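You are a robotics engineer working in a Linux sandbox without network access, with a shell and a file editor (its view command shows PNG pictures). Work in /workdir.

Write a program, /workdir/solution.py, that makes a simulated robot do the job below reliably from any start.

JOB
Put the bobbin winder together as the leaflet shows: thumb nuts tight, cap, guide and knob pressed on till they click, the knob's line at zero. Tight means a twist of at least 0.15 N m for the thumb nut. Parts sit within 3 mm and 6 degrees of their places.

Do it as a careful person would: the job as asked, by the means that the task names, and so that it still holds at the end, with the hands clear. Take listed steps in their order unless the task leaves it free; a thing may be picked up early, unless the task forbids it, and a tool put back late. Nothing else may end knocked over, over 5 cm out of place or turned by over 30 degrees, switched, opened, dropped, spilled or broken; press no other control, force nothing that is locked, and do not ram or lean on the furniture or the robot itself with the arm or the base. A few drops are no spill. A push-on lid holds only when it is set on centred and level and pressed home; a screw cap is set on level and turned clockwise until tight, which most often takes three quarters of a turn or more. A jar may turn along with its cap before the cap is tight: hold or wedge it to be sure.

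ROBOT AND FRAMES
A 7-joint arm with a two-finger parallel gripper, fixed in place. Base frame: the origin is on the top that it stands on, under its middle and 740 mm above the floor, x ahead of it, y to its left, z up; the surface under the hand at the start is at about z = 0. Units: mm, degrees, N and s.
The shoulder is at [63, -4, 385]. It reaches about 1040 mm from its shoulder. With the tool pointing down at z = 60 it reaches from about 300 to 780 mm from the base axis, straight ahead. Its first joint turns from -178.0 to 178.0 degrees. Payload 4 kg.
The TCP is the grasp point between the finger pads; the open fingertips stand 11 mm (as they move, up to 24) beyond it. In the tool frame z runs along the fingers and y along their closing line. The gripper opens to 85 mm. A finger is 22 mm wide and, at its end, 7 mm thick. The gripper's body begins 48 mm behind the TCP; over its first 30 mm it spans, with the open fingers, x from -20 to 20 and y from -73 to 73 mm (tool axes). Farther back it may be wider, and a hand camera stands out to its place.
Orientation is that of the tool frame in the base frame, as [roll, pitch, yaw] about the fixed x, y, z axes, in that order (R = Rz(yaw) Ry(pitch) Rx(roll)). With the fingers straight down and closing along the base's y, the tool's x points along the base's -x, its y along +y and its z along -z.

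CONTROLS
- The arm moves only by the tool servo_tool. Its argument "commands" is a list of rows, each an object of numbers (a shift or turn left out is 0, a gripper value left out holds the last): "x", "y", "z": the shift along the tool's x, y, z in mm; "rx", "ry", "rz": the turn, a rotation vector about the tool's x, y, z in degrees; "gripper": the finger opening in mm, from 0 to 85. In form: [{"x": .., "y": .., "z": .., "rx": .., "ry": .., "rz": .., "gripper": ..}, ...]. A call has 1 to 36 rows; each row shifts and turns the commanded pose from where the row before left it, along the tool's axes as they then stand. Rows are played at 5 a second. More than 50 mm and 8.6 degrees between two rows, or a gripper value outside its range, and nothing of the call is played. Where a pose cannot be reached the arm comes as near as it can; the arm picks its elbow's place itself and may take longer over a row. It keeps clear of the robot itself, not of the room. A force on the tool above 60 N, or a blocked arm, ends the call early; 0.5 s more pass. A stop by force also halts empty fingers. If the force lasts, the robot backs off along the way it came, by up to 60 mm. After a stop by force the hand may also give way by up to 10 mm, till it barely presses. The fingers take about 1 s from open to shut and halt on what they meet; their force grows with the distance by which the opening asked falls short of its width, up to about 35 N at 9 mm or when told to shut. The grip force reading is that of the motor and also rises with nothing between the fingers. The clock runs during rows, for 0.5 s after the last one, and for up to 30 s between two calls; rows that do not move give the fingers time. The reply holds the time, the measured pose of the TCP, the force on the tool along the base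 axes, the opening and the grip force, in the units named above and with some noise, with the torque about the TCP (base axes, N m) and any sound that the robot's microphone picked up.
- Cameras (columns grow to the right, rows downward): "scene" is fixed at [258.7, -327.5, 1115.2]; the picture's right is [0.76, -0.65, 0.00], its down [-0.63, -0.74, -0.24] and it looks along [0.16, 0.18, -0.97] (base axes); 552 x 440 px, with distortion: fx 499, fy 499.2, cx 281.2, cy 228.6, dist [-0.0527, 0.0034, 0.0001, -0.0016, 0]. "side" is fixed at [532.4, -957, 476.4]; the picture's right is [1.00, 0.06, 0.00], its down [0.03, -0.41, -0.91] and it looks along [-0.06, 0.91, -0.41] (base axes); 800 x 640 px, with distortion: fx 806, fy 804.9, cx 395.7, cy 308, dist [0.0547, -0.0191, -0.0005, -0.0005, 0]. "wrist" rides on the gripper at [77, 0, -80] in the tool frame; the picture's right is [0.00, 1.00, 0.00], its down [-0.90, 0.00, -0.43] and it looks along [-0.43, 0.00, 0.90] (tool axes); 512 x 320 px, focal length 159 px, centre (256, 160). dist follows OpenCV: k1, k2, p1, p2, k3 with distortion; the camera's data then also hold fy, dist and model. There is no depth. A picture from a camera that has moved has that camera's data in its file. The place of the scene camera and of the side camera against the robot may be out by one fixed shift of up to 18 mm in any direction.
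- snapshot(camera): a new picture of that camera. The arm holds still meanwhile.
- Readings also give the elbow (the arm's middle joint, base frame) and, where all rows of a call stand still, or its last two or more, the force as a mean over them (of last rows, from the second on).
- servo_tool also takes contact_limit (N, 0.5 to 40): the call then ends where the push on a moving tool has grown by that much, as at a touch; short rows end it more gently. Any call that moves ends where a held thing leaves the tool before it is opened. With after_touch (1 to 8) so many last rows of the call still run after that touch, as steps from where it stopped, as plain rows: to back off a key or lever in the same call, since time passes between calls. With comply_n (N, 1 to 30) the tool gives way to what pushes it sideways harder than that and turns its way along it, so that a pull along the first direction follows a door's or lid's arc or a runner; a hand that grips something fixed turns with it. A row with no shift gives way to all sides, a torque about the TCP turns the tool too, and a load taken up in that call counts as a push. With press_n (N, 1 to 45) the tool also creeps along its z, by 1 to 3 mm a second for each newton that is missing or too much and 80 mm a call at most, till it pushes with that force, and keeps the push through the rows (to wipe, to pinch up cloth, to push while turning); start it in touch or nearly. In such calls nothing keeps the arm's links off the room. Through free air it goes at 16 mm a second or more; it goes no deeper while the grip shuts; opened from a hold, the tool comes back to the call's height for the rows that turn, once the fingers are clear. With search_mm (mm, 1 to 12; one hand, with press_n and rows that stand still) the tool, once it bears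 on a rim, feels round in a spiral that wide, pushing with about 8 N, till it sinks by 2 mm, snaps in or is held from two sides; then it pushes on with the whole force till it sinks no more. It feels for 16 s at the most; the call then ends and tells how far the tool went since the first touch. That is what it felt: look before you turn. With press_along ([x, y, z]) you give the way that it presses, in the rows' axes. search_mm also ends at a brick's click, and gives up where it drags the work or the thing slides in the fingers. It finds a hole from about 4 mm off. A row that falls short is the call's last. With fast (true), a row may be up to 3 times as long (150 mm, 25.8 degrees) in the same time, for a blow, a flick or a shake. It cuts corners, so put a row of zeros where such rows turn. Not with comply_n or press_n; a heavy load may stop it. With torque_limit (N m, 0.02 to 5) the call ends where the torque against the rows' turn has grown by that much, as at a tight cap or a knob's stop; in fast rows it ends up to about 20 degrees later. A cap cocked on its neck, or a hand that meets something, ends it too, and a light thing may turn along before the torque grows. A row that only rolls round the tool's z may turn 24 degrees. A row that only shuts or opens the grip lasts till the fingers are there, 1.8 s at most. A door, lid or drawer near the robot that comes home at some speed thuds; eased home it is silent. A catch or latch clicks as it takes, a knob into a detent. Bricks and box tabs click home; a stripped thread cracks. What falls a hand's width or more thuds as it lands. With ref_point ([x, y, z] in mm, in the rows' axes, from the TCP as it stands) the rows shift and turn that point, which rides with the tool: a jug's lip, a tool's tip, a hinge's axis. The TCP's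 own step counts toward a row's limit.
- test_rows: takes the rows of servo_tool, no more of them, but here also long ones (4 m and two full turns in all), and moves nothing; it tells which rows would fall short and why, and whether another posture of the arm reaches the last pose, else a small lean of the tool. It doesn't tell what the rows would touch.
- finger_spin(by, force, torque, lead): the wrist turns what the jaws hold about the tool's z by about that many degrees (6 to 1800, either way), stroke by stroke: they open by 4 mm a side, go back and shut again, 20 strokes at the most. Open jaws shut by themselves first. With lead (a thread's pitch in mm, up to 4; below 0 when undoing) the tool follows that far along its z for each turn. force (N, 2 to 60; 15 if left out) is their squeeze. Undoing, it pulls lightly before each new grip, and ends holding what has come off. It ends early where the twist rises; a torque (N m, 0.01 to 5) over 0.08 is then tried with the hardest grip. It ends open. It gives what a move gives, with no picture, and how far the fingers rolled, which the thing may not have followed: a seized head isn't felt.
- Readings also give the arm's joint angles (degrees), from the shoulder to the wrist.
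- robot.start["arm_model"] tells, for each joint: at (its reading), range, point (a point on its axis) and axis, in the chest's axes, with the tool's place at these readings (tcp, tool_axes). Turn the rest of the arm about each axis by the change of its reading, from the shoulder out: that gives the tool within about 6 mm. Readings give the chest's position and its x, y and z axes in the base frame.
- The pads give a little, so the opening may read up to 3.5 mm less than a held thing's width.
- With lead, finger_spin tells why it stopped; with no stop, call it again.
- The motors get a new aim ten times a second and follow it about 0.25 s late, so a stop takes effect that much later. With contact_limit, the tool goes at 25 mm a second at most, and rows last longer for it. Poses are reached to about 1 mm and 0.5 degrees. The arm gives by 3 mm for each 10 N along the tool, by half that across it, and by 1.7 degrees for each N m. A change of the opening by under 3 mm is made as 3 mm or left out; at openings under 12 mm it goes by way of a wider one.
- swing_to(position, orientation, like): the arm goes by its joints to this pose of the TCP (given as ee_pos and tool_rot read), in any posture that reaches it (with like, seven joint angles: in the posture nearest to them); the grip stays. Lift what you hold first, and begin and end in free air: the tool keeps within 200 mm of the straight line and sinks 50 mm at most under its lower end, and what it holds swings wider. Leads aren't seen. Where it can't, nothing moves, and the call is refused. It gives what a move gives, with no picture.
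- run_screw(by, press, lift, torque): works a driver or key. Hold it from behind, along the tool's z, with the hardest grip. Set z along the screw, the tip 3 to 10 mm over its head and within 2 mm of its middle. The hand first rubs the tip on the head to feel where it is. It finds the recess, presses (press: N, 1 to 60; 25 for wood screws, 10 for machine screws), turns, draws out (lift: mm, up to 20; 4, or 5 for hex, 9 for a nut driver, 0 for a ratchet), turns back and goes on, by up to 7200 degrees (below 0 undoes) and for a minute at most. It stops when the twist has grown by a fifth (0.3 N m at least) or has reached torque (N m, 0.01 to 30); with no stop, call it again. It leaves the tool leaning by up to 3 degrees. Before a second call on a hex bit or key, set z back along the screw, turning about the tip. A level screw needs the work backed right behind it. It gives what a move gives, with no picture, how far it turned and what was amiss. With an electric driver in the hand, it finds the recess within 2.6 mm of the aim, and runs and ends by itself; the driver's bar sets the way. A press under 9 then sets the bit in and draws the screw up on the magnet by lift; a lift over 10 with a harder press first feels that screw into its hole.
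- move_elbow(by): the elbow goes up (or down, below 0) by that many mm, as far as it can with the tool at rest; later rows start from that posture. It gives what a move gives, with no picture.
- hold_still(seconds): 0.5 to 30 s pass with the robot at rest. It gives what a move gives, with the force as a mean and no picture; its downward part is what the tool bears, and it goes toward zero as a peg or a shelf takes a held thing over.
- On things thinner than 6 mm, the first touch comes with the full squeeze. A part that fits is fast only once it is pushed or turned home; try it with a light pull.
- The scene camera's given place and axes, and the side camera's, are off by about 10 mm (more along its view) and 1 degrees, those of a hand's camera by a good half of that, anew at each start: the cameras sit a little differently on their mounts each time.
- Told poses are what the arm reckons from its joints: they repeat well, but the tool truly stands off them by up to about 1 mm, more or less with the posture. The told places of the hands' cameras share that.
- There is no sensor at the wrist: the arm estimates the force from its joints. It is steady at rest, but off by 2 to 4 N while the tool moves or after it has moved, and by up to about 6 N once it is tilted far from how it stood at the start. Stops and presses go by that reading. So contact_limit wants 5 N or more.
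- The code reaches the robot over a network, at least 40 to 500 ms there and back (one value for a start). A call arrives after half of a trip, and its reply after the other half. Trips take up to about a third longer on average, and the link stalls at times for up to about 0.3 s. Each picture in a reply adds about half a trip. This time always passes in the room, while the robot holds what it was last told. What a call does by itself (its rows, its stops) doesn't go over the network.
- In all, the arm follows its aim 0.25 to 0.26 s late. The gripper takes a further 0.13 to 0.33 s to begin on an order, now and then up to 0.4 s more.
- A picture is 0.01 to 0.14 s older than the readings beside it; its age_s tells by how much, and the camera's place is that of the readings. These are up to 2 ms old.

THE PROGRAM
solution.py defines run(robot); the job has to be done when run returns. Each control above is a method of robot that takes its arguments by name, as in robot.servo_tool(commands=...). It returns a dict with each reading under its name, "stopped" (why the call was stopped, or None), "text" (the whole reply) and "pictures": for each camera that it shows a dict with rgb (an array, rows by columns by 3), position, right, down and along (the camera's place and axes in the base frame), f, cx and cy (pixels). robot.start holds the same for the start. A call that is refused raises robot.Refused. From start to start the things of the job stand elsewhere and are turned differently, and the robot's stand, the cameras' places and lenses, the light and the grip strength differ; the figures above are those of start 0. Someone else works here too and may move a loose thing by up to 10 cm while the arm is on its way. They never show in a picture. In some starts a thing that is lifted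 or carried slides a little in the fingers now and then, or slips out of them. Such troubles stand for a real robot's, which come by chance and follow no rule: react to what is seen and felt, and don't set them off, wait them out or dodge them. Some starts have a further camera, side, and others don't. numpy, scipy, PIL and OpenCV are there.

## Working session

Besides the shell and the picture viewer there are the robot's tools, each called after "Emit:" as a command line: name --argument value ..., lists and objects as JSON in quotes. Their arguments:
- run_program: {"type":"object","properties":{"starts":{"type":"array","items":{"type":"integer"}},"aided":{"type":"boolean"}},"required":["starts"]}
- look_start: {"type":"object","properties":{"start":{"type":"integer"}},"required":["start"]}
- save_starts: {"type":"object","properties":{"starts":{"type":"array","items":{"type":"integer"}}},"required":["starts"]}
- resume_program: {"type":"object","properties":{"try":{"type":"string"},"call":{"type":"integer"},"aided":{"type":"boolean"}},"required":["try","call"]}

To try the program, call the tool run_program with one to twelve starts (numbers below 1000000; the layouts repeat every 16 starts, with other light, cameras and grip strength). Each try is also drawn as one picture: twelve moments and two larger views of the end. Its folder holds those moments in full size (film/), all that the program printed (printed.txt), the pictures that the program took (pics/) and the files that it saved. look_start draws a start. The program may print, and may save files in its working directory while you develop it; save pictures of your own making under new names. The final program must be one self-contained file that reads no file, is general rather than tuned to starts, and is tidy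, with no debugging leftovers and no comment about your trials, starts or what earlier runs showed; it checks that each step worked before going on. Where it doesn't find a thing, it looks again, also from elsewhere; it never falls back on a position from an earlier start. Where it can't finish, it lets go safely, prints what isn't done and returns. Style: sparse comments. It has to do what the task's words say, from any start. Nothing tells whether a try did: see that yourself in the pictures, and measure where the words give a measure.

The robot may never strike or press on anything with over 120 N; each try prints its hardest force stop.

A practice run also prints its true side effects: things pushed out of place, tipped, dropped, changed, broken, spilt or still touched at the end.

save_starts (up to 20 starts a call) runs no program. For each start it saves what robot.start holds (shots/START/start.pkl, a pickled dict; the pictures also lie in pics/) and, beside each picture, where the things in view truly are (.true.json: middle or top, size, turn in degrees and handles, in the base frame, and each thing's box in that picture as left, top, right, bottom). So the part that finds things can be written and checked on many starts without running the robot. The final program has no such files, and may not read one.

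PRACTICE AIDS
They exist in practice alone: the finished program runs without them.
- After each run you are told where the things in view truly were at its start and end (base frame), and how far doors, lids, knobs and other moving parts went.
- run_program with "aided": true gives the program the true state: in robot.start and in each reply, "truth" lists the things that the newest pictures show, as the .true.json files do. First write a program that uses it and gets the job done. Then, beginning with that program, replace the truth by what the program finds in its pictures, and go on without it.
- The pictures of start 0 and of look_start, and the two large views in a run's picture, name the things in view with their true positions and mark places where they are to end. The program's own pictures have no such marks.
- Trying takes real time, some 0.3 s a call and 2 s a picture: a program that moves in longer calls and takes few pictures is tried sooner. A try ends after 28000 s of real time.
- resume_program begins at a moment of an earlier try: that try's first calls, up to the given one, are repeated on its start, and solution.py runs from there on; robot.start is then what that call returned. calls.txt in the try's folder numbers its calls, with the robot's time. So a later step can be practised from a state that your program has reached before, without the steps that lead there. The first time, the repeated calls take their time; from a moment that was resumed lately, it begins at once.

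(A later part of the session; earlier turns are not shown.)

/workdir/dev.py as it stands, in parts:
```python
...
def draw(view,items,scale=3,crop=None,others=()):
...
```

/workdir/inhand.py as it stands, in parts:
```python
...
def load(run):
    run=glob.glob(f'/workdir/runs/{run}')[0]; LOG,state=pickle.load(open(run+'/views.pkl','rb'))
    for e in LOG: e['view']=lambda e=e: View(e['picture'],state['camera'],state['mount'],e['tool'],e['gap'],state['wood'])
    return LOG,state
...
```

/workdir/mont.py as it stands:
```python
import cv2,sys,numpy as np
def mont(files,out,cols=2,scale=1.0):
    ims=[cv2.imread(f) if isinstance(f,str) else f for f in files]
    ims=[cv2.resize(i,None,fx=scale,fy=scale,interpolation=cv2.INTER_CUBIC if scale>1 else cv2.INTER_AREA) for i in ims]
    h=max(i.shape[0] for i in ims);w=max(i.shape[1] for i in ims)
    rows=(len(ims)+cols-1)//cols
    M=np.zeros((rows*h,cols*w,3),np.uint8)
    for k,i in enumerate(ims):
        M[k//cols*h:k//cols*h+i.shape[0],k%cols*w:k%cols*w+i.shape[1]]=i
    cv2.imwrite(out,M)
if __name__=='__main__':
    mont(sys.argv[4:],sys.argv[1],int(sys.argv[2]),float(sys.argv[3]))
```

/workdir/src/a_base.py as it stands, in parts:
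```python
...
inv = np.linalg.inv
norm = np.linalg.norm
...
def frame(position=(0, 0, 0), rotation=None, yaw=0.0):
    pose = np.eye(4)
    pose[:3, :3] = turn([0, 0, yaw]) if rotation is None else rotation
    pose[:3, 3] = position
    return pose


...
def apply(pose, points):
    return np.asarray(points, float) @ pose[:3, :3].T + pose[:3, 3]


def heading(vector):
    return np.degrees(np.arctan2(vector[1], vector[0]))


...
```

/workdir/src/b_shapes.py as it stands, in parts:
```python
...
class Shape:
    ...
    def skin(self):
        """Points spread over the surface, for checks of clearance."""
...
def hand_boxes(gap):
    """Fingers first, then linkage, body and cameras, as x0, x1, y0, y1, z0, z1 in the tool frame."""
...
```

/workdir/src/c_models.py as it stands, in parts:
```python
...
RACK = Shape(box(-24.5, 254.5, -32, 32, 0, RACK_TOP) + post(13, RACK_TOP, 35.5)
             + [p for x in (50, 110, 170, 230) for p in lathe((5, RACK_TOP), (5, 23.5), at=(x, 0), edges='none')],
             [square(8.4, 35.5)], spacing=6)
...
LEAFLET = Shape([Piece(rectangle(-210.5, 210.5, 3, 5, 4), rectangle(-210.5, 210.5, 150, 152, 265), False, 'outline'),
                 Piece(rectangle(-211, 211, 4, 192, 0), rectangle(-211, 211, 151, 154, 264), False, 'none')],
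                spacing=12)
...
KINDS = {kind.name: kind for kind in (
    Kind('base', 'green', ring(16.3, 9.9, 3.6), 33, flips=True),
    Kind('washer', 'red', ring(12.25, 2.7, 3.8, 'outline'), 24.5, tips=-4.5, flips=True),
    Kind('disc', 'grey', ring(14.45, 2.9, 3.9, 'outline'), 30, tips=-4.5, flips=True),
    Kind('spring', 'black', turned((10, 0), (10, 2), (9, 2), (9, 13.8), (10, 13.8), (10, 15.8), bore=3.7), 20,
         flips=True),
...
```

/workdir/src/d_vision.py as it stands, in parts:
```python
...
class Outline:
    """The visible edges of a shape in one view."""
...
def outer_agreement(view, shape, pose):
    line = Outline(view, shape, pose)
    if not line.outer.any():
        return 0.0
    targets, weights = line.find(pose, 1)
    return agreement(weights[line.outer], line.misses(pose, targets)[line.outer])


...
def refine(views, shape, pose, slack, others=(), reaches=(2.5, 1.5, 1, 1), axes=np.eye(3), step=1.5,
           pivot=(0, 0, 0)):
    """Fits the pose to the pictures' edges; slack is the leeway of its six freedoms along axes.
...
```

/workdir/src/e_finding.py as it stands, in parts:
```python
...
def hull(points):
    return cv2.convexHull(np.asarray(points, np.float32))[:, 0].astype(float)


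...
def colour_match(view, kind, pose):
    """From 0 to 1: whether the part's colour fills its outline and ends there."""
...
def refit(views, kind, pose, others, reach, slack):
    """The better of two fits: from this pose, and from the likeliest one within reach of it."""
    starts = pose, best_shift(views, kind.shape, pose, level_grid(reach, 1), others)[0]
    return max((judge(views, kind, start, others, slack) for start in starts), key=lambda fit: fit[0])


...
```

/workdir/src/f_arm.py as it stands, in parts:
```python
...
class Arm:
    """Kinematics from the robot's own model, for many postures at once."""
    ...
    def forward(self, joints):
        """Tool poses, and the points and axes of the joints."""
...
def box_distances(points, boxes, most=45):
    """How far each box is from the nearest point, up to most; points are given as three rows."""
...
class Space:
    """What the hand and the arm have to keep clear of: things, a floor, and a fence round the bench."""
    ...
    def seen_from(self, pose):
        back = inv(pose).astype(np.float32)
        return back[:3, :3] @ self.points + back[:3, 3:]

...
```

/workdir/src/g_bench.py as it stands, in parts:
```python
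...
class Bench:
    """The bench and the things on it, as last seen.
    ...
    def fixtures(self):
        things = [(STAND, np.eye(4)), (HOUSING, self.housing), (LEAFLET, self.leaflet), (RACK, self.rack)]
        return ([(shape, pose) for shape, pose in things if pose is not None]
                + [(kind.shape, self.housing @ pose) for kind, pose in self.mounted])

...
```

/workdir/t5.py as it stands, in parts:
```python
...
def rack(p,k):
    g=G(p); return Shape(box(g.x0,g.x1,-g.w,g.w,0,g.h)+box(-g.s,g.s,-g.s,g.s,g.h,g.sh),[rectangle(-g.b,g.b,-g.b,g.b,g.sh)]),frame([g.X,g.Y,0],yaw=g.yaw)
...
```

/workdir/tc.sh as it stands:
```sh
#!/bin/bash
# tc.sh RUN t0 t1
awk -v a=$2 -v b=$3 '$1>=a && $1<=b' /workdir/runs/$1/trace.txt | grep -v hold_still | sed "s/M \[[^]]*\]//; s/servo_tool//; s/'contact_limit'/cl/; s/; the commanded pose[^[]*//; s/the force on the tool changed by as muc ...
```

View /workdir/v/show.png

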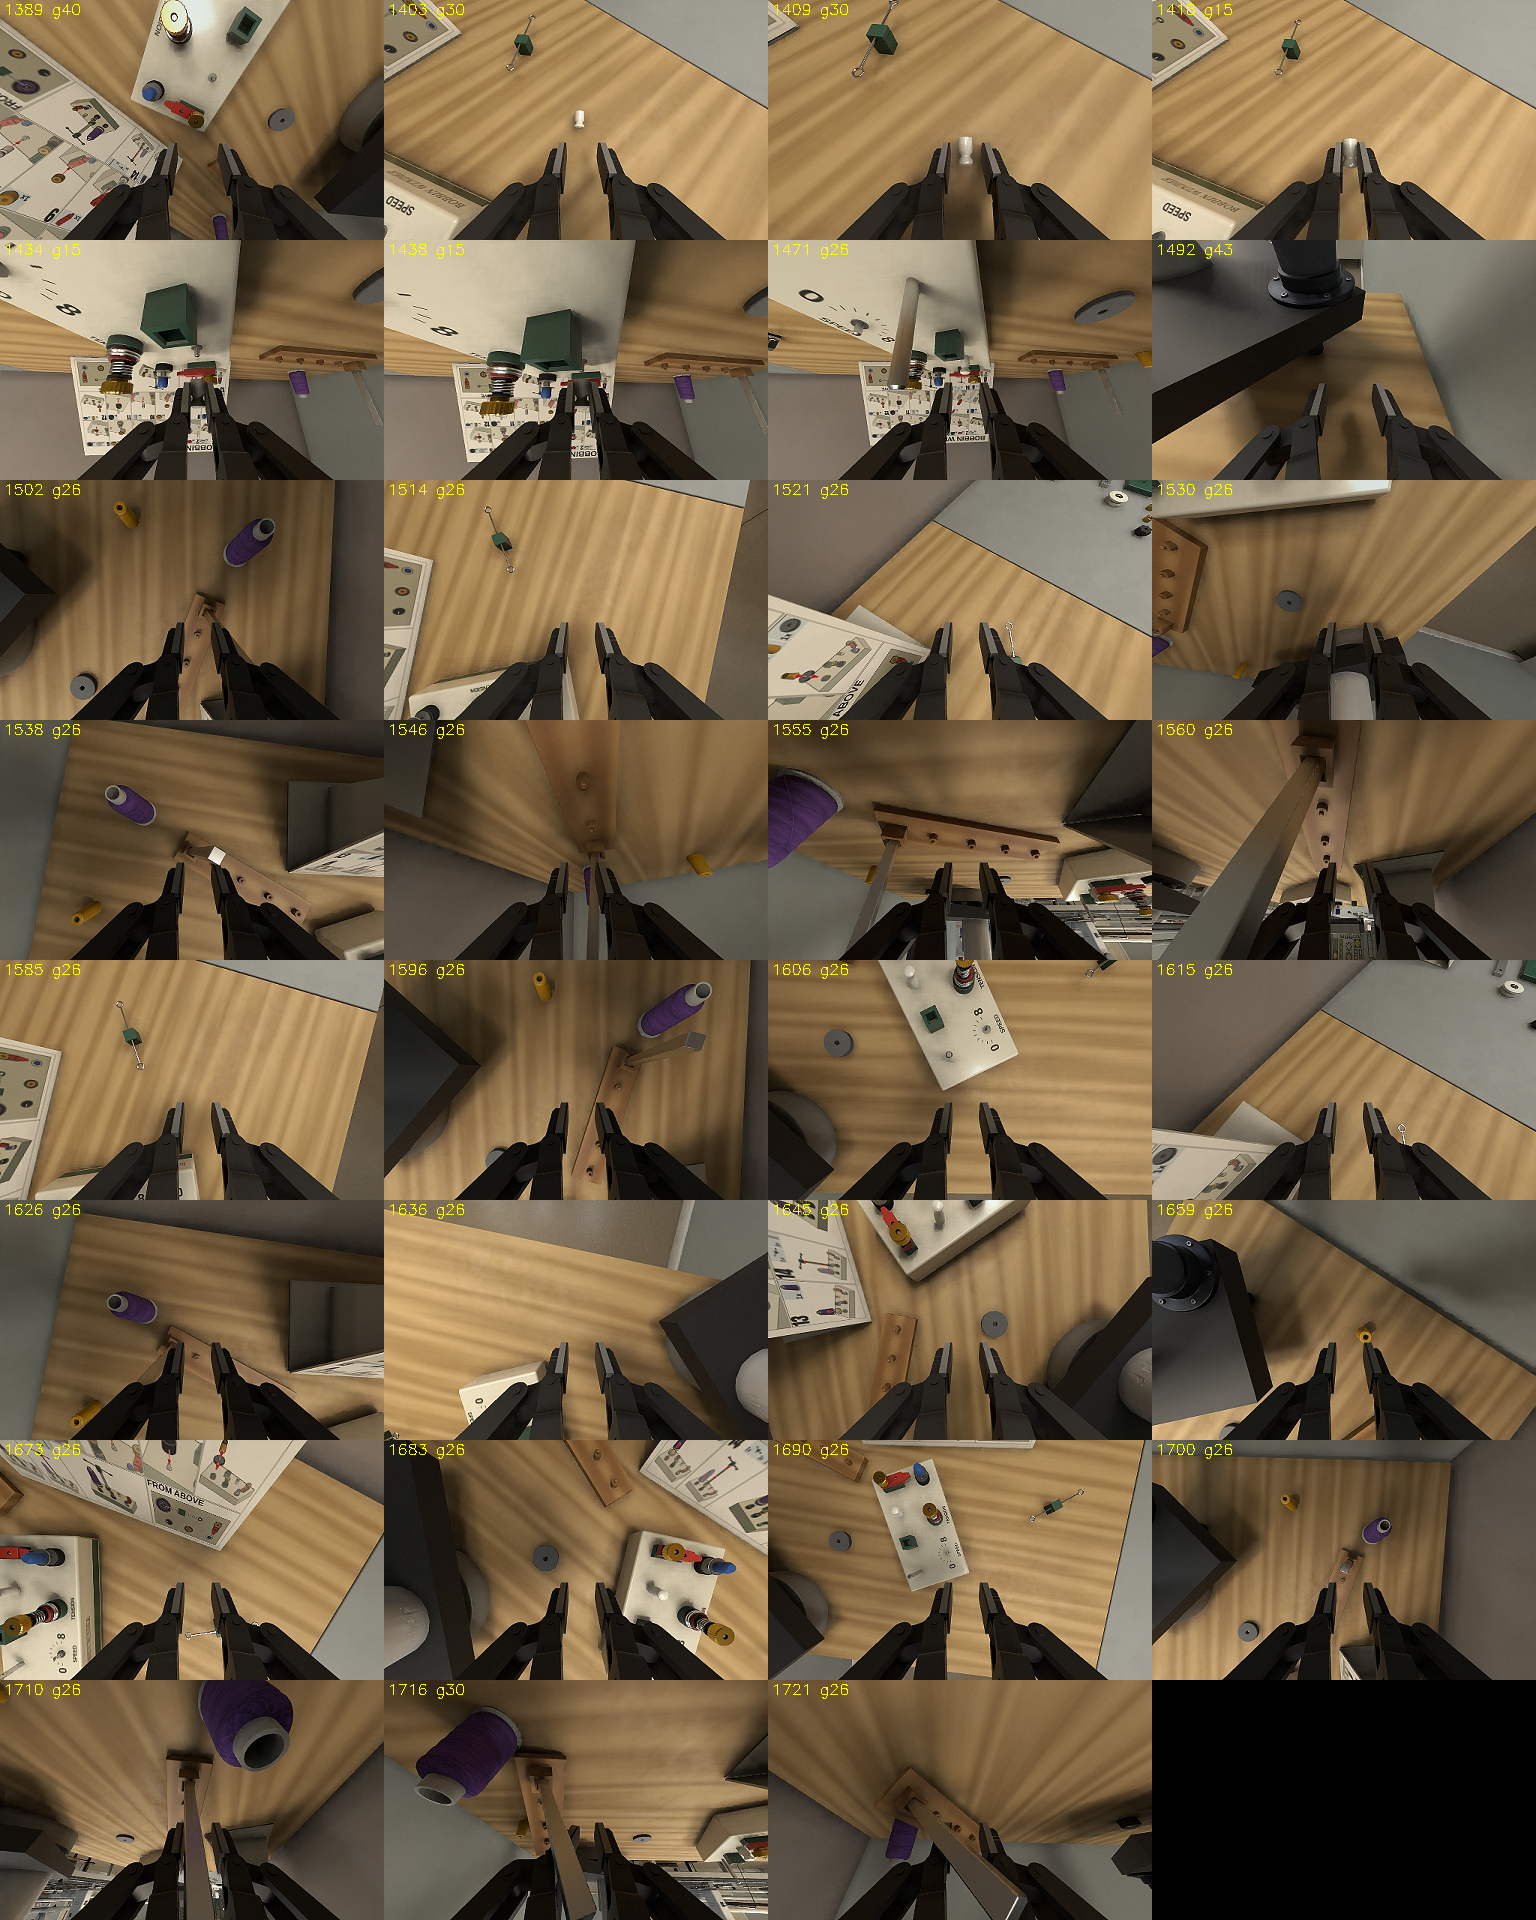

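```bash
cd /workdir; cat inhand.py dev.py | head -90; grep -n "rack\|mast" runs/036_start124/printed.txt | head
```

```text
from dev import *
import sys
def load(run):
    run=glob.glob(f'/workdir/runs/{run}')[0]; LOG,state=pickle.load(open(run+'/views.pkl','rb'))
    for e in LOG: e['view']=lambda e=e: View(e['picture'],state['camera'],state['mount'],e['tool'],e['gap'],state['wood'])
    return LOG,state
if __name__=='__main__':
    LOG,state=load(sys.argv[1]); rows=[]
    for step in map(int,sys.argv[2].split(',')):
        idx=[i for i,e in enumerate(LOG) if e['step']==step and e['hold'] is not None][:3]; kind=STEPS[step].kind
        hold=LOG[idx[0]]['hold']; ims=[]
        v=LOG[idx[0]-1]['view'](); c=apply(v.tool@hold,kind.centre)-4*v.tool[:3,2]*-1
        ims.append(draw(v,[],5,(c,28)))
        for k,i in enumerate(idx):
            v=LOG[i]['view'](); c=apply(v.tool@hold,kind.centre)
            if k==0: ims.append(draw(v,[],5,(c,28)))
            ims.append(draw(v,[(kind.shape,v.tool@hold)],5,(c,28)))
        rows+=ims+[ims[0]*0]*(5-len(ims))
    mont(rows,'v/show.png',5)
import glob,pickle
import numpy as np, cv2
np.set_printoptions(precision=2,suppress=True,linewidth=200)
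def source(): return '\n\n'.join(open(f).read() for f in sorted(glob.glob('/workdir/src/*.py')))
exec(compile(source(),'lib','exec'))
from mont import mont
def draw(view,items,scale=3,crop=None,others=()):
    im=cv2.resize(view.rgb[...,::-1].astype(np.uint8),None,fx=scale,fy=scale,interpolation=cv2.INTER_CUBIC)
    for shape,pose in items:
        o=Outline(view,shape,pose,others,1.5)
        if not len(o.points): continue
        t,w=o.find(pose,1); m=abs(o.misses(pose,t))
        for u,ww,mm in zip((o.pixels(pose)+.5)*scale-.5,w,m):
            cv2.circle(im,(int(u[0]*16),int(u[1]*16)),12,(0,255,0) if ww>0 and mm<.6 else (0,0,255),-1,cv2.LINE_AA,4)
    if crop is not None:
        u=view.project(np.array(crop[0],float)); h=crop[1]
        im=cv2.getRectSubPix(im,(2*h*scale,2*h*scale),tuple(float(a) for a in (np.round(u)*scale)))
    return im
def fit_dims(make,p0,data,sig=None,reaches=(3,2,1.5,1,1,1),verbose=True):
    """make(params, k)-> (shape,pose) for data item k=(view,others)"""
    names=list(p0); x=np.array([p0[n] for n in names],float); x0=x.copy()
    for reach in reaches:
        A=[];B=[];Wt=[]
        for k,(v,oth) in enumerate(data):
            sh,pose=make(dict(zip(names,x)),k); o=Outline(v,sh,pose,oth,1.5)
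            if len(o.points)<4: continue
            t,w=o.find(pose,reach); r=o.misses(pose,t); eye=apply(inv(pose),v.eye)
            def segs(s): return [(p.low,p.high) for p in s.pieces],s.marks
            # express each point by its nearest model segment
            def allsegs(s):
                a=[];b=[]
                for p in s.pieces:
                    a+=[p.high,p.low,p.low]; b+=[np.roll(p.high,-1,0),p.high,np.roll(p.low,-1,0)]
                for m in s.marks: a.append(m); b.append(np.roll(m,-1,0))
                return np.vstack(a),np.vstack(b)
            a,b=allsegs(sh); d=b-a; s=np.clip(((o.points[:,None]-a)*d).sum(-1)/np.maximum((d*d).sum(-1),1e-9),0,1)
            i=norm(a+s[...,None]*d-o.points[:,None],axis=-1).argmin(1); s=s[np.arange(len(i)),i][:,None]
            J=[]
            for j in range(len(x)):
                y=x.copy(); y[j]+=.05; s2,p2=make(dict(zip(names,y)),k); a,b=allsegs(s2)
                J.append((((v.project(apply(p2,a[i]*(1-s)+b[i]*s))-t)*o.normals).sum(1)-r)/.05)
            A.append(np.array(J).T);B.append(r);Wt.append(w)
        A=np.vstack(A);B=np.concatenate(B);Wt=np.concatenate(Wt); dx=np.zeros(len(x))
        for _ in range(5):
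            w=Wt/(1+((B+A@dx)/(.3*reach))**2); H=A.T@(w[:,None]*A)+np.eye(len(x))*.05
            dx=-np.linalg.solve(H,A.T@(w*B)+.05*(x-x0))
        x+=dx
    sd=np.sqrt(np.diag(inv(H)))*.3
    if verbose: print(' '.join(f'{n}={a:.2f}({s:.2f})' for n,a,s in zip(names,x,sd)),'| q %.2f med %.2f'%(np.mean((Wt>0)&(abs(B)<.6)),np.median(abs(B[Wt>0]))))
    return dict(zip(names,x))
2:END mast it was not found
```

```bash
cd /workdir; cat > t50.py <<'E'
from inhand import *
LOG,state=load('036_start124')
s=pickle.load(open('runs/036_start124/state_00526.0.pkl','rb')); rack=s['rack']; print(rack[:3,3],heading(rack[:,0]))
for e in LOG:
    if 460<e['time']<1800:
        v=e['view'](); o=Outline(v,RACK,rack)
        if o.share>0.4 and len(o.points)>40:
            print(e['time'],round(o.share,2),round(outer_agreement(v,RACK,rack),2),e['tool'][:3,3].round())
E
OMP_NUM_THREADS=1 timeout 300 python t50.py
```

```text
[172.95 372.53   0.  ] -45.238648992982775
465.5 1.0 0.34 [506. -71. 166.]
478.7 1.0 0.64 [258. 309. 119.]
484.9 0.91 0.61 [253. 299.  50.]
494.2 1.0 0.67 [260. 309. 130.]
503.6 1.0 0.35 [478. -69. 151.]
507.7 1.0 0.36 [479. -69. 135.]
517.6 1.0 0.34 [478. -69.  99.]
523.4 1.0 0.35 [492. -70. 172.]
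534.2 0.46 0.23 [205. 224.  99.]
549.6 0.46 0.27 [205. 224. 104.]
559.0 1.0 0.37 [481. -69. 158.]
563.0 1.0 0.36 [481. -70. 142.]
573.0 1.0 0.37 [481. -69. 105.]
578.8 1.0 0.44 [507. -72. 175.]
626.9 0.52 0.18 [476. -69. 200.]
643.9 1.0 0.45 [467. -87. 191.]
649.2 1.0 0.32 [493. -82. 191.]
658.0 0.64 0.31 [475. -70. 200.]
948.8 0.59 0.6 [510.  12. 136.]
952.8 0.54 0.69 [510.  12. 120.]
962.5 0.51 0.83 [509.  12.  91.]
968.3 0.48 0.7 [523.  11. 164.]
1095.3 0.72 0.6 [115. 297. 102.]
1101.4 0.62 0.28 [127. 298.  33.]
1110.6 0.73 0.65 [115. 297. 108.]
1182.3 1.0 0.29 [437.  43. 182.]
1188.5 0.65 0.18 [438.  42. 111.]
1433.5 1.0 0.49 [410. -34. 118.]
1437.5 0.99 0.46 [410. -34. 102.]
1471.1 1.0 0.54 [380. -80. 128.]
1502.5 0.69 0.01 [305. 331. 155.]
1529.5 1.0 0.22 [248. -84. 155.]
1537.6 0.58 0.03 [305. 332. 155.]
1546.0 0.8 0.01 [350. 297. 102.]
1554.8 0.94 0.18 [373. 331. 102.]
1560.1 0.58 0.17 [345. 344. 102.]
1595.6 0.78 0.08 [270. 277. 155.]
1682.9 0.41 0.05 [304.  11. 155.]
1690.3 0.48 0.09 [ 448. -201.  225.]
1700.5 0.71 0.0 [302. 365. 225.]
1710.1 0.85 0.12 [290. 404. 122.]
1716.0 0.96 0.18 [322. 388. 122.]
1721.4 0.67 0.16 [310. 351. 102.]
1757.3 0.52 0.04 [255. 254. 155.]
1777.2 0.49 0.04 [222. 391. 155.]
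```

```bash
cd /workdir; cat > t51.py <<'E'
from inhand import *
LOG,state=load('036_start124')
s=pickle.load(open('runs/036_start124/state_01473.4.pkl','rb')); rack=s['rack']
arm=Arm(s['start'])
mast=(KINDS['mast'].shape,rack@frame([0,0,13.5]))
sp=Space(arm,[mast],hull(np.vstack([s['outline'],s['home']])))
Q=[[-48, 37, 7, 130, -62, 55, -15],[6, 48, -11, 112, -36, 69, 66],[60, 58, -28, 95, -9, 82, 147],[59, 78, -30, 89, 1, 71, 146],[60, 68, -29, 93, -4, 75, 147],[36, 38, -1, 114, -37, 37, 128]]
Q=np.array(Q,float); pts=apply(mast[1],mast[0].skin())
for a,b in zip(Q,Q[1:]):
    print('leg')
    for q in np.linspace(a,b,9):
        t,p,_=arm.forward(q[None]); t=t[0]; p=p[0]
        chain=[*p[[1,3,5]],apply(t,[0,0,-190])]; ds=[]
        for u,w in zip(chain,chain[1:]):
            sh=np.clip((pts-u)@(w-u)/((w-u)@(w-u)),0,1); ds.append(norm(pts-u-sh[:,None]*(w-u),axis=1).min())
        bd=box_distances(sp.seen_from(t),hand_boxes(30),150)
        print(t[:3,3].round(),'hand',bd.min().round(),bd.argmin(),'links',np.round(ds),'wrist',p[5].round(), 'masttop in tool',apply(inv(t),apply(mast[1],[0,0,150])).round())
E
OMP_NUM_THREADS=1 timeout 300 python t51.py; grep -h "^knob" runs/028_start108/log.txt runs/*_start12/log.txt; head -20 runs/036_start124/log.txt
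```

```text
leg
[379. -75. 199.] hand 150.0 0 links [445. 678. 592.] wrist [ 256. -260.  415.] masttop in tool [-143.  424.  210.]
[386. -25. 201.] hand 150.0 0 links [445. 662. 568.] wrist [ 300. -237.  410.] masttop in tool [-219.  316.  239.]
[385.  26. 204.] hand 150.0 0 links [445. 642. 541.] wrist [ 342. -206.  404.] masttop in tool [-248.  199.  257.]
[376.  74. 206.] hand 150.0 0 links [445. 618. 511.] wrist [ 380. -168.  399.] masttop in tool [-235.   90.  263.]
[360. 118. 209.] hand 150.0 0 links [446. 591. 479.] wrist [ 412. -124.  394.] masttop in tool [-187.    4.  258.]
[337. 159. 211.] hand 150.0 0 links [446. 559. 444.] wrist [438. -74. 390.] masttop in tool [-119.  -50.  242.]
[310. 194. 214.] hand 150.0 0 links [445. 525. 408.] wrist [456. -19. 385.] masttop in tool [-46. -70. 215.]
[280. 223. 216.] hand 150.0 0 links [445. 488. 370.] wrist [466.  39. 381.] masttop in tool [ 18. -59. 181.]
[247. 247. 217.] hand 120.0 1 links [445. 449. 331.] wrist [467. 100. 377.] masttop in tool [ 62. -24. 140.]
leg
[247. 247. 217.] hand 120.0 1 links [445. 449. 331.] wrist [467. 100. 377.] masttop in tool [ 62. -24. 140.]
[213. 265. 218.] hand 93.0 0 links [445. 408. 292.] wrist [458. 160. 374.] masttop in tool [81. 21. 95.]
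[179. 277. 218.] hand 72.0 0 links [443. 366. 254.] wrist [441. 219. 372.] masttop in tool [74. 65. 50.]
[145. 285. 218.] hand 53.0 6 links [439. 326. 217.] wrist [415. 276. 369.] masttop in tool [42. 98.  5.]
[113. 290. 217.] hand 48.0 9 links [433. 288. 184.] wrist [380. 330. 367.] masttop in tool [ -4. 109. -37.]
[ 82. 291. 216.] hand 44.0 9 links [425. 256. 158.] wrist [338. 379. 366.] masttop in tool [-56.  96. -73.]
[ 52. 291. 214.] hand 53.0 11 links [415. 233. 144.] wrist [288. 422. 365.] masttop in tool [-101.   57. -102.]
[ 24. 288. 212.] hand 68.0 11 links [406. 223. 144.] wrist [232. 458. 364.] masttop in tool [-129.   -3. -123.]
[ -4. 284. 209.] hand 86.0 11 links [397. 227. 158.] wrist [172. 486. 364.] masttop in tool [-132.  -75. -135.]
leg
[ -4. 284. 209.] hand 86.0 11 links [397. 227. 158.] wrist [172. 486. 364.] masttop in tool [-132.  -75. -135.]
[ -3. 286. 191.] hand 74.0 11 links [388. 212. 142.] wrist [172. 489. 346.] masttop in tool [-115.  -75. -142.]
[ -2. 287. 173.] hand 65.0 10 links [379. 197. 126.] wrist [173. 490. 327.] masttop in tool [ -98.  -76. -151.]
[ -2. 288. 154.] hand 51.0 10 links [369. 182. 111.] wrist [173. 491. 308.] masttop in tool [ -82.  -77. -159.]
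[ -3. 288. 136.] hand 40.0 10 links [359. 168.  98.] wrist [173. 491. 290.] masttop in tool [ -65.  -77. -169.]
[ -4. 288. 117.] hand 32.0 10 links [348. 154.  87.] wrist [173. 491. 271.] masttop in tool [ -49.  -78. -179.]
[ -5. 287.  98.] hand 31.0 10 links [336. 140.  78.] wrist [172. 490. 252.] masttop in tool [ -34.  -78. -190.]
[ -7. 286.  80.] hand 32.0 10 links [324. 127.  73.] wrist [171. 488. 233.] masttop in tool [ -18.  -78. -201.]
[ -9. 284.  61.] hand 32.0 10 links [311. 116.  71.] wrist [169. 485. 214.] masttop in tool [  -3.  -78. -213.]
leg
[ -9. 284.  61.] hand 32.0 10 links [311. 116.  71.] wrist [169. 485. 214.] masttop in tool [  -3.  -78. -213.]
[ -9. 284.  70.] hand 32.0 10 links [318. 121.  72.] wrist [169. 486. 223.] masttop in tool [ -11.  -78. -208.]
[ -8. 285.  79.] hand 32.0 10 links [324. 127.  74.] wrist [169. 487. 232.] masttop in tool [ -19.  -79. -203.]
[ -8. 285.  88.] hand 33.0 10 links [330. 132.  76.] wrist [169. 488. 242.] masttop in tool [ -26.  -79. -198.]
[ -8. 285.  97.] hand 33.0 10 links [336. 138.  79.] wrist [168. 488. 251.] masttop in tool [ -34.  -79. -193.]
[ -8. 286. 106.] hand 33.0 10 links [342. 144.  83.] wrist [168. 488. 260.] masttop in tool [ -42.  -80. -188.]
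[ -8. 285. 114.] hand 35.0 10 links [347. 151.  88.] wrist [168. 488. 269.] masttop in tool [ -50.  -80. -184.]
[ -8. 285. 123.] hand 38.0 10 links [353. 157.  93.] wrist [167. 488. 279.] masttop in tool [ -58.  -80. -179.]
[ -8. 285. 132.] hand 42.0 10 links [358. 164.  99.] wrist [166. 488. 288.] masttop in tool [ -65.  -80. -175.]
leg
[ -8. 285. 132.] hand 42.0 10 links [358. 164.  99.] wrist [166. 488. 288.] masttop in tool [ -65.  -80. -175.]
[ 11. 301. 130.] hand 29.0 10 links [377. 170.  88.] wrist [204. 469. 305.] masttop in tool [ -71.  -48. -158.]
[ 37. 317. 129.] hand 7.0 11 links [393. 185.  87.] wrist [240. 446. 323.] masttop in tool [ -67.  -18. -134.]
[ 68. 332. 128.] hand 0.0 11 links [408. 206.  98.] wrist [273. 420. 342.] masttop in tool [ -52.    5. -106.]
[106. 343. 128.] hand 0.0 9 links [420. 233. 117.] wrist [304. 390. 361.] masttop in tool [-28.  19. -74.]
[149. 350. 130.] hand 0.0 2 links [429. 264. 145.] wrist [331. 357. 381.] masttop in tool [  4.  21. -41.]
[198. 351. 135.] hand 3.0 0 links [436. 297. 179.] wrist [354. 322. 400.] masttop in tool [ 42.   8. -10.]
[250. 344. 142.] hand 53.0 1 links [441. 332. 217.] wrist [372. 284. 420.] masttop in tool [ 81. -21.  16.]
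[304. 327. 152.] hand 105.0 1 links [443. 366. 258.] wrist [385. 244. 439.] masttop in tool [118. -65.  36.]
knob t 1215.7 nothing [-55. 228.   8.] lean 0.0 tilt 60.0 cost 1.8 stage
knob t 1284.2 nothing [420. 390.   8.] lean 0.0 tilt 0.0 cost 0.0 
knob t 1113.3 nothing [-56. 229.   8.] lean 0.0 tilt 60.0 cost 1.7 stage
knob t 1219.1 nothing [312.  27.   8.] lean 0.0 tilt 20.0 cost 0.5 
knob t 1230.4 nothing [313.  26.  10.] lean 180.0 tilt 40.0 cost 0.7 stage
knob t 1255.5 nothing [313.  31.  14.] lean 90.0 tilt 40.0 cost 0.7 stage
knob t 1270.9 nothing [312.  26.  10.] lean 180.0 tilt 40.0 cost 0.7 stage
knob t 1297.3 nothing [312.  25.  10.] lean 180.0 tilt 40.0 cost 0.7 stage
knob t 1324.3 nothing [313.  31.  14.] lean 90.0 tilt 40.0 cost 0.7 stage
knob t 1358.2 nothing [312.  25.   8.] lean 0.0 tilt -20.0 cost 0.5 
knob t 1540.8 nothing [ 390. -329.    8.] lean 0.0 tilt 0.0 cost 0.1 
knob t 1667.0 nothing [-56. 229.   8.] lean 0.0 tilt 50.0 cost 3.1 
knob t 1751.9 nothing [ 507. -168.   10.] lean 180.0 tilt -35.0 cost 0.7 stage
knob t 1818.5 nothing [ 390. -331.   15.] lean 90.0 tilt 0.0 cost 0.1 stage
knob t 1868.8 nothing [ 391. -329.   15.] lean 90.0 tilt -35.0 cost 0.9 stage
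knob t 1898.4 nothing [ 391. -330.   15.] lean 90.0 tilt 0.0 cost 0.1 stage
knob t 1943.1 nothing [ 390. -329.   15.] lean 90.0 tilt 45.0 cost 2.0 stage
knob t 2009.0 nothing [ 390. -330.    8.] lean 0.0 tilt 0.0 cost 0.1 
   new lever 0.8 [ 628. -129.    5.] 0.0
   new bar 0.57 [ 726. -213.   13.] 0.0
   new cap 0.8 [ 472. -324.    6.] 0.0
   new nut 0.75 [ 537. -237.    9.] 0.0
   new collar 0.78 [ 586. -385.    5.] 0.0
   new guide 0.62 [ 579. -321.    7.] 90.0
   new bobbin 0.79 [ 325. -260.    6.] 0.0
   new base 0.84 [448. 364.   5.] 0.0
   new nut 0.77 [131. 298.   9.] 0.0
   new spring 0.85 [189. 196.   8.] 0.0
   new pad 0.71 [241.  54.   4.] 0.0
   new cone 0.73 [280. 479.  44.] 0.0
   new holder 0.78 [ 84. 379.  21.] 0.0
   new knob 0.87 [-56. 230.   8.] 0.0
base t 249.0 nothing [448. 364.   5.] lean 0.0 tilt 0.0 cost 0.0 
   review {'base': 0.87, 'bar': 0.17} [446.8 364.4   4.6]
   near 0.77 [-0.   0.3  0.2] -0.2 
   measure 0.93 [-0.2 -0.3 -0.1  0. ] | 0.96 [-0.  -0.3 -0.5  1.8]  
   measure 0.89 [-0.1 -0.3 -0.1 -0. ] | 0.9 [-0.  -0.3 -0.3  0.6]  
   track 20 0 0.81 [-0.1  0.8  0.2] 0.01
```

```bash
cd /workdir; cp -r src src_old8; cat ed.py; ./tc.sh 036_start124 4385 4425 200; grep -h "swing_to" runs/03[56]*/trace.txt | awk '{gsub(/[\[\],]/,""); for(i=1;i<=NF;i++) if($i=="F"){f=sqrt($(i+1)^2+$(i+2)^2+$(i+3)^2); if(f>8) print $1,f}}' | head -20
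```

```text
def sub(f,a,b,n=1):
    f='/workdir/'+f if f.endswith('.py') else __import__('glob').glob(f'/workdir/src/{f}*')[0]
    s=open(f).read(); assert s.count(a)>=1,(f,a); open(f,'w').write(s.replace(a,b) if n==0 else s.replace(a,b,n))
def span(f,a,b,new):
    """replace from a up to (not including) b; b None = end"""
    f='/workdir/'+f if f.endswith('.py') else __import__('glob').glob(f'/workdir/src/{f}*')[0]
    s=open(f).read(); i=s.index(a); j=len(s) if b is None else s.index(b,i+1); open(f,'w').write(s[:i]+new+s[j:])
4386.3 swing_to 0 {} [580.5, 66.7, 277.7] F [0.9, -1.3, -1.0]  gap 36.7 0.1  [-12, 23, -16, 118, -35, 10, 39]
4389.4 swing_to 0 {} [245.8, -269.3, 154.6] F [1.1, -1.6, -0.4]  gap 36.7 0.0  [-55, 33, 1, 118, -1, 39, 1]
4394.8 swing_to 0 {} [423.9, -231.0, 225.0] F [0.6, -1.8, -1.6]  gap 36.7 0.1  [-33, 35, 0, 94, 0, 61, 0]
4396.6 swing_to 0 {} [424.0, -230.1, 154.6] F [0.6, -0.5, -0.3]  gap 36.7 0.2  [-32, 42, 0, 98, 0, 50, 0]
4402.3 swing_to 0 {} [624.8, 145.7, 298.3] F [0.7, -2.1, -1.3]  gap 36.7 0.1  [-6, 27, -15, 107, -36, 16, 40]
4405.6 swing_to 0 {} [492.3, 384.9, 435.4] F [1.8, -2.9, -0.6]  gap 36.7 0.1  [24, 12, -28, 117, -73, -18, 80]
4408.1 swing_to 0 {} [447.0, 366.4, 154.6] F [1.8, -1.5, 0.7]  gap 36.7 0.1  [24, 42, -28, 117, -73, -17, 79]
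4412.7 swing_to 0 {} [486.2, 383.7, 294.9] F [0.7, -1.2, -1.4]  gap 36.7 0.1  [24, 27, -28, 117, -75, -17, 81]
4416.5 swing_to 0 {} [632.9, 119.3, 286.9] F [0.4, 11.8, 18.7]  gap 38.3 18.1  [-1, 27, -14, 115, -41, -4, 43]
4418.4 swing_to 0 {} [640.4, 20.1, 303.5] F [1.4, -0.2, 1.6]  gap 34.8 2.8 the force on the tool passed its limit at 67 N (the readings are from after the stop); the ['stops so far: 1, the hardest at 
4419.6  1 {} [642.1, 26.5, 301.4] F [0.0, -1.9, -0.1]  gap 37.3 0.3 None ['stops so far: 1, the hardest at 67 N'] 
1708.7 36.2279
1714.6 38.0518
4416.5 22.1154
```

```bash
cd /workdir; OMP_NUM_THREADS=1 timeout 500 python kn.py '036_*'; for s in 125 127 130; do echo == $s; grep -v "^   \(track\|measure\|near\|review\|tick\|on pin\|down\|enter\|spun\|press\|felt\)" runs/036_start$s/log.txt | tail -n +15 | cut -c1-130 | grep -B1 -A3 "TROUBLE"; done
```

```text
036_start124 line 4.7@0.7 clicks 2 tight 2
036_start125 line -0.7@0.6 -1.1@0.8 -0.8@0.7 0.0@0.9 -0.1@1.0 -0.9@1.0 clicks 2 tight 2
036_start126 line -1.1@0.7 -1.2@0.9 -0.6@1.2 -1.1@0.8 -1.3@1.3 -1.5@1.0 clicks 3 tight 2
036_start127 line -1.6@1.0 -0.1@1.4 1.4@1.4 -1.1@1.5 -1.0@1.0 0.3@1.5 clicks 3 tight 2
036_start128 line -2.0@0.9 -0.4@0.8 -2.4@1.3 -2.3@1.3 -2.2@1.4 -1.0@1.0 clicks 3 tight 2
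036_start129 line 0.4@0.7 0.7@0.9 0.2@0.9 1.0@0.9 0.6@0.9 1.2@0.8 clicks 3 tight 2
036_start130 line -0.9@1.3 -1.3@1.4 -1.5@1.5 -1.0@1.2 -1.8@1.0 -1.1@1.0 clicks 3 tight 2
036_start131 line 0.3@0.8 0.0@0.8 0.1@0.8 0.0@1.2 0.3@1.2 -0.2@1.3 clicks 3 tight 2
== 125
knob t 1249.5 nothing [147.  23.   8.] lean 0.0 tilt 40.0 cost 0.8 stage
   TROUBLE 1264.4 the part has moved
   leaning 0.11 41
   settled 0.04 (array([138.,  34.,   8.]), np.float64(0.0))  3
   gone collar [143.  23.   5.]
== 127
== 130
collar t 847.4 nothing [ 639. -101.    5.] lean 0.0 tilt 0.0 cost 0.0 
   TROUBLE 866.9 the part has moved
   leaning 0.02 77
   settled 0.01 (array([ 651., -109.,   14.]), np.float64(90.0))  3
   new collar 0.81 [ 678. -162.    5.] 0.0
--
nut t 1207.4 pin [ 512. -150.   89.] lean 1.0 tilt 0.0 cost 0.0 
   TROUBLE 1219.6 there is no way to take it
nut t 1239.1 pin [ 512. -150.   89.] lean 2.0 tilt 0.0 cost 0.0 
   TROUBLE 1250.1 there is no way to take it
nut t 1269.9 pin [ 512. -150.   89.] lean 2.0 tilt 0.0 cost 0.0 
   TROUBLE 1280.9 there is no way to take it
nut t 1300.3 pin [ 511. -150.   89.] lean 2.0 tilt 0.0 cost 0.0 
   TROUBLE 1311.2 there is no way to take it
nut t 1330.7 pin [ 511. -150.   89.] lean 1.0 tilt 0.0 cost 0.0 
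   TROUBLE 1341.7 there is no way to take it
nut t 1361.2 pin [ 512. -150.   89.] lean 1.0 tilt 0.0 cost 0.0 
   TROUBLE 1372.1 there is no way to take it
nut t 1391.8 pin [ 511. -150.   89.] lean 2.0 tilt 0.0 cost 0.0 
   TROUBLE 1402.8 there is no way to take it
nut t 1422.2 pin [ 511. -150.   89.] lean 1.0 tilt 0.0 cost 0.0 
   TROUBLE 1433.2 there is no way to take it
nut t 1452.8 pin [ 511. -150.   89.] lean 1.0 tilt 0.0 cost 0.0 
guide t 1656.8 nothing [ 705. -395.    7.] lean 90.0 tilt 20.0 cost 0.3 stage
guide t 1664.3 nothing [ 718. -393.    7.] lean 90.0 tilt -45.0 cost 0.3 
```

```bash
cd /workdir; grep -n "heard" runs/036_start125/trace.txt | cut -c1-220; grep -n "press\|^cap\|^guide\|^knob\|tick" runs/036_start125/log.txt | sed -n '/cap/,/pad/p' | head -40; sed -n '/^nut t 1207/,/^nut t 1269/p' runs/036_start130/log.txt;  sed -n '/^nut t 1452/,/^guide/p' runs/036_start130/log.txt
```

```text
334:829.1 servo_tool 5 {'press_n': 8, 'press_along': [-0.0052359638314195805, -0.005235892058123138, 0.9999725846827564], 'search_mm': 4} [275.4, -461.8, 101.4] F [-0.6, 0.5, -2.2] M [0.0, 0.2, 0.11] gap 15.5 35.1 stoppe
451:1243.0 servo_tool 15 {'press_n': 20, 'press_along': [0.5792811723426786, 1.0408340855860843e-16, 0.8151277957285541]} [227.8, -397.4, 83.7] F [1.0, 4.6, 19.6] M [-0.13, 0.73, 0.14] gap 14.4 36.2 None ['heard: snap'] 
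527:1462.0 servo_tool 15 {'press_n': 20, 'press_along': [0.013962180339145272, 0.001745158238286769, 0.9999010010710563]} [111.9, -486.7, 82.2] F [-0.6, 5.0, 19.1] M [0.31, 0.1, 0.02] gap 28.8 35.8 None ['heard: snap'] 
165:cap t 797.3 nothing [ 122. -678.    6.] lean 0.0 tilt 0.0 cost 0.0 
177:   tick [0.  0.1 0.6] 0.1
178:   tick [0.  0.1 0.6] 0.1
192:   tick [ 0.  -0.1 -0.8] 0.0
193:   tick [ 0.  -0.1 -0.8] 0.0
206:   tick [-0.2  1.   4.8] 0.1
215:   tick [-0.   0.1  0.2] 0.2
216:   tick [-0.   0.1  0.2] 0.2
217:guide t 1131.1 nothing [ 186. -753.    8.] lean 90.0 tilt 20.0 cost 0.2 stage
223:guide t 1201.1 nothing [ 151. -632.    7.] lean 90.0 tilt 55.0 cost 1.0 
232:   press 20 True 55.3
235:   tick [-0.   0.6  0.4] 0.4
236:   tick [-0.   0.6  0.4] 0.4
237:knob t 1249.5 nothing [147.  23.   8.] lean 0.0 tilt 40.0 cost 0.8 stage
250:knob t 1335.5 nothing [133. -30.   8.] lean 0.0 tilt 50.0 cost 0.9 stage
255:knob t 1406.1 nothing [540.  30.   8.] lean 0.0 tilt 0.0 cost 0.0 
265:   press 20 True 56.3
269:   tick [-0.6  0.3  0.1] 0.0
282:   tick [ 0.6  1.2 -1. ] 0.1
297:   tick [ 0.3 -0.2 -0.3] 0.1
298:   tick [ 0.3 -0.2 -0.3] 0.1
312:   tick [ 0.8 -0.6 -0.6] 0.4
313:   tick [ 0.8 -0.6 -0.6] 0.4
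330:   tick [-0.   0.3 -0.5] 0.7
331:   tick [-0.   0.3 -0.5] 0.7
345:   tick [-0.   0.4 -1.6] 0.1
346:   tick [-0.   0.4 -1.6] 0.1
nut t 1207.4 pin [ 512. -150.   89.] lean 1.0 tilt 0.0 cost 0.0 
   review {'nut': 0.08} [ 511.7 -149.    89.2]
   TROUBLE 1219.6 there is no way to take it
   on pin 0.36 [ 0.2 -0.1 -0.8] | 0.62 [ 0.6 -0.4  6.1] 2.0 False 
   tick [ 0.6 -0.4  6.1] 0.1
nut t 1239.1 pin [ 512. -150.   89.] lean 2.0 tilt 0.0 cost 0.0 
   review {'nut': 0.1} [ 511.7 -149.1   89.1]
   TROUBLE 1250.1 there is no way to take it
   on pin 0.35 [ 0.1  0.  -0.7] | 0.64 [ 0.4 -0.3  6.1] 2.0 False 
   tick [ 0.4 -0.3  6.1] 0.1
nut t 1269.9 pin [ 512. -150.   89.] lean 2.0 tilt 0.0 cost 0.0 
nut t 1452.8 pin [ 511. -150.   89.] lean 1.0 tilt 0.0 cost 0.0 
   review {'nut': 0.32} [ 512.2 -149.2   88.9]
   near 0.52 [-0.3 -0.   0.2] 79.9 
   spun None [ 511.6 -149.9  105.5] ['fingers rolled: 900.0']
   spun None [ 511.5 -149.4  104. ] ['fingers rolled: 870.0']
   spun the twist at the wrist rose to the torque asked for [ 511.9 -149.8  103.6] ['fingers rolled: 399.0']
   track 20 0 0.83 [0.2 0.  0. ] 0.03
   on pin 0.65 [ 0.1  0.1 -0.9] | 0.64 [ 0.1  0.  -0.8] 1.0 True 
   tick [ 0.1  0.1 -0.9] 0.1
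   tick [ 0.1  0.1 -0.9] 0.1
guide t 1656.8 nothing [ 705. -395.    7.] lean 90.0 tilt 20.0 cost 0.3 stage
```

```bash
cd /workdir; cat > t50.py <<'E'
from inhand import *
LOG,state=load('036_start124')
s=pickle.load(open('runs/036_start124/state_00526.0.pkl','rb')); L=s['leaflet']; print(L[:3,3],heading(L[:,0]))
ims=[]
for e in LOG:
    v=None
    if e['time']<200 or e['time']>1500:
        v=e['view'](); o=Outline(v,LEAFLET,L)
        if o.share>0.6 and len(o.points)>40:
            print(e['time'],round(o.share,2),round(outer_agreement(v,LEAFLET,L),2),end=' | ')
            ims.append((e['time'],draw(v,[(LEAFLET,L)],1)))
sel=[ims[int(i)] for i in np.linspace(0,len(ims)-1,9)]; print([t for t,_ in sel])
mont([i for _,i in sel],'v/show.png',3)
E
OMP_NUM_THREADS=1 timeout 300 python t50.py
```

```text
[606.83  65.04   0.  ] -39.20950670777383
0.0 0.68 0.74 | 4060.0 0.68 0.26 | [0.0, 0.0, 0.0, 0.0, 0.0, 0.0, 0.0, 0.0, 4060.0]
```

View /workdir/v/show.png

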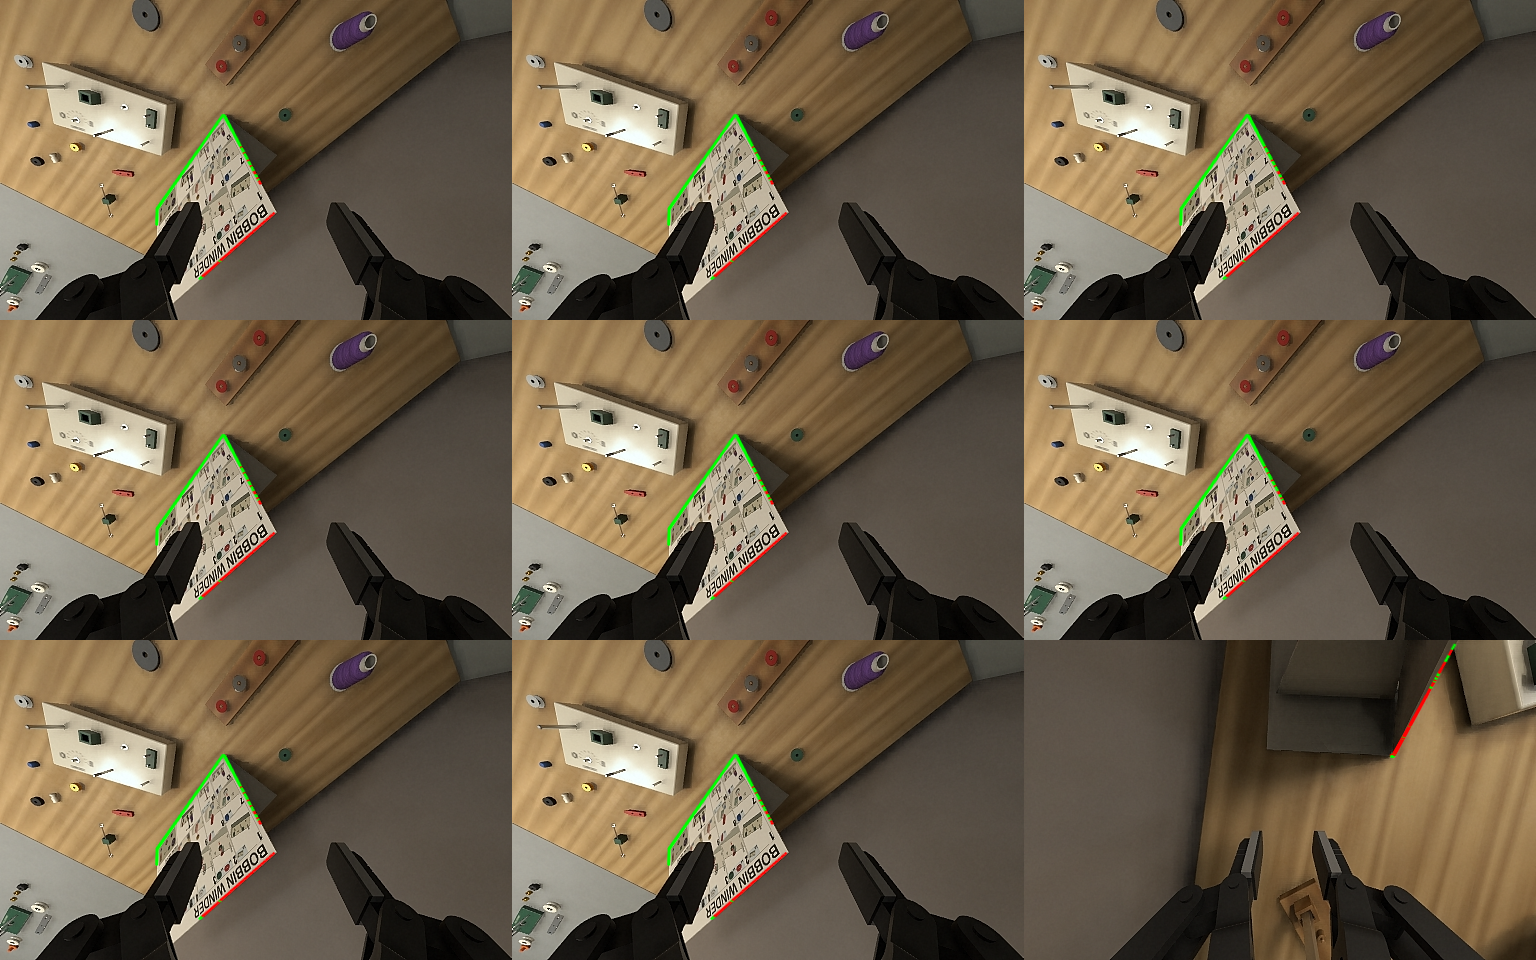

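```bash
cd /workdir; cat > t52.py <<'E'
from inhand import *
LOG,state=load('036_start130')
s=pickle.load(open(sorted(glob.glob('runs/036_start130/state_012*.pkl'))[0],'rb'))
b=Bench(); b.outline,b.housing,b.leaflet,b.rack=s['outline'],s['housing'],s['leaflet'],s['rack']; b.mounted=[(KINDS[k],p) for k,p in s['mounted']]
p=[o for o,r,n,f in s['parts'] if r=='pin'][0]['nut'][1]; kind=KINDS['nut']; ims=[]
for e in LOG:
    if 1207<e['time']<1252 or 1452<e['time']<1475:
        v=e['view'](); sc,q=refit([v],kind,p,b.fixtures(),3,(2,2,.5,0,0,8))
        print(e['time'],round(sc,2),'quality',round(refine([v],kind.shape,q,(.3,.3,0,0,0,0),b.fixtures())[1],2),'colour',round(colour_match(v,kind,q),2))
        ims.append(draw(v,[(kind.shape,q)],5,(apply(p,kind.centre),30),b.fixtures()))
mont(ims,'v/show.png',4)
E
OMP_NUM_THREADS=1 timeout 300 python t52.py
```

```text
1219.6 0.08 quality 0.56 colour 0.15
1228.0 0.46 quality 0.62 colour 0.74
1232.6 0.72 quality 0.71 colour 1.0
1237.4 0.71 quality 0.71 colour 1.0
1250.1 0.1 quality 0.57 colour 0.18
1463.9 0.3 quality 0.54 colour 0.55
1469.3 0.56 quality 0.54 colour 1.0
```

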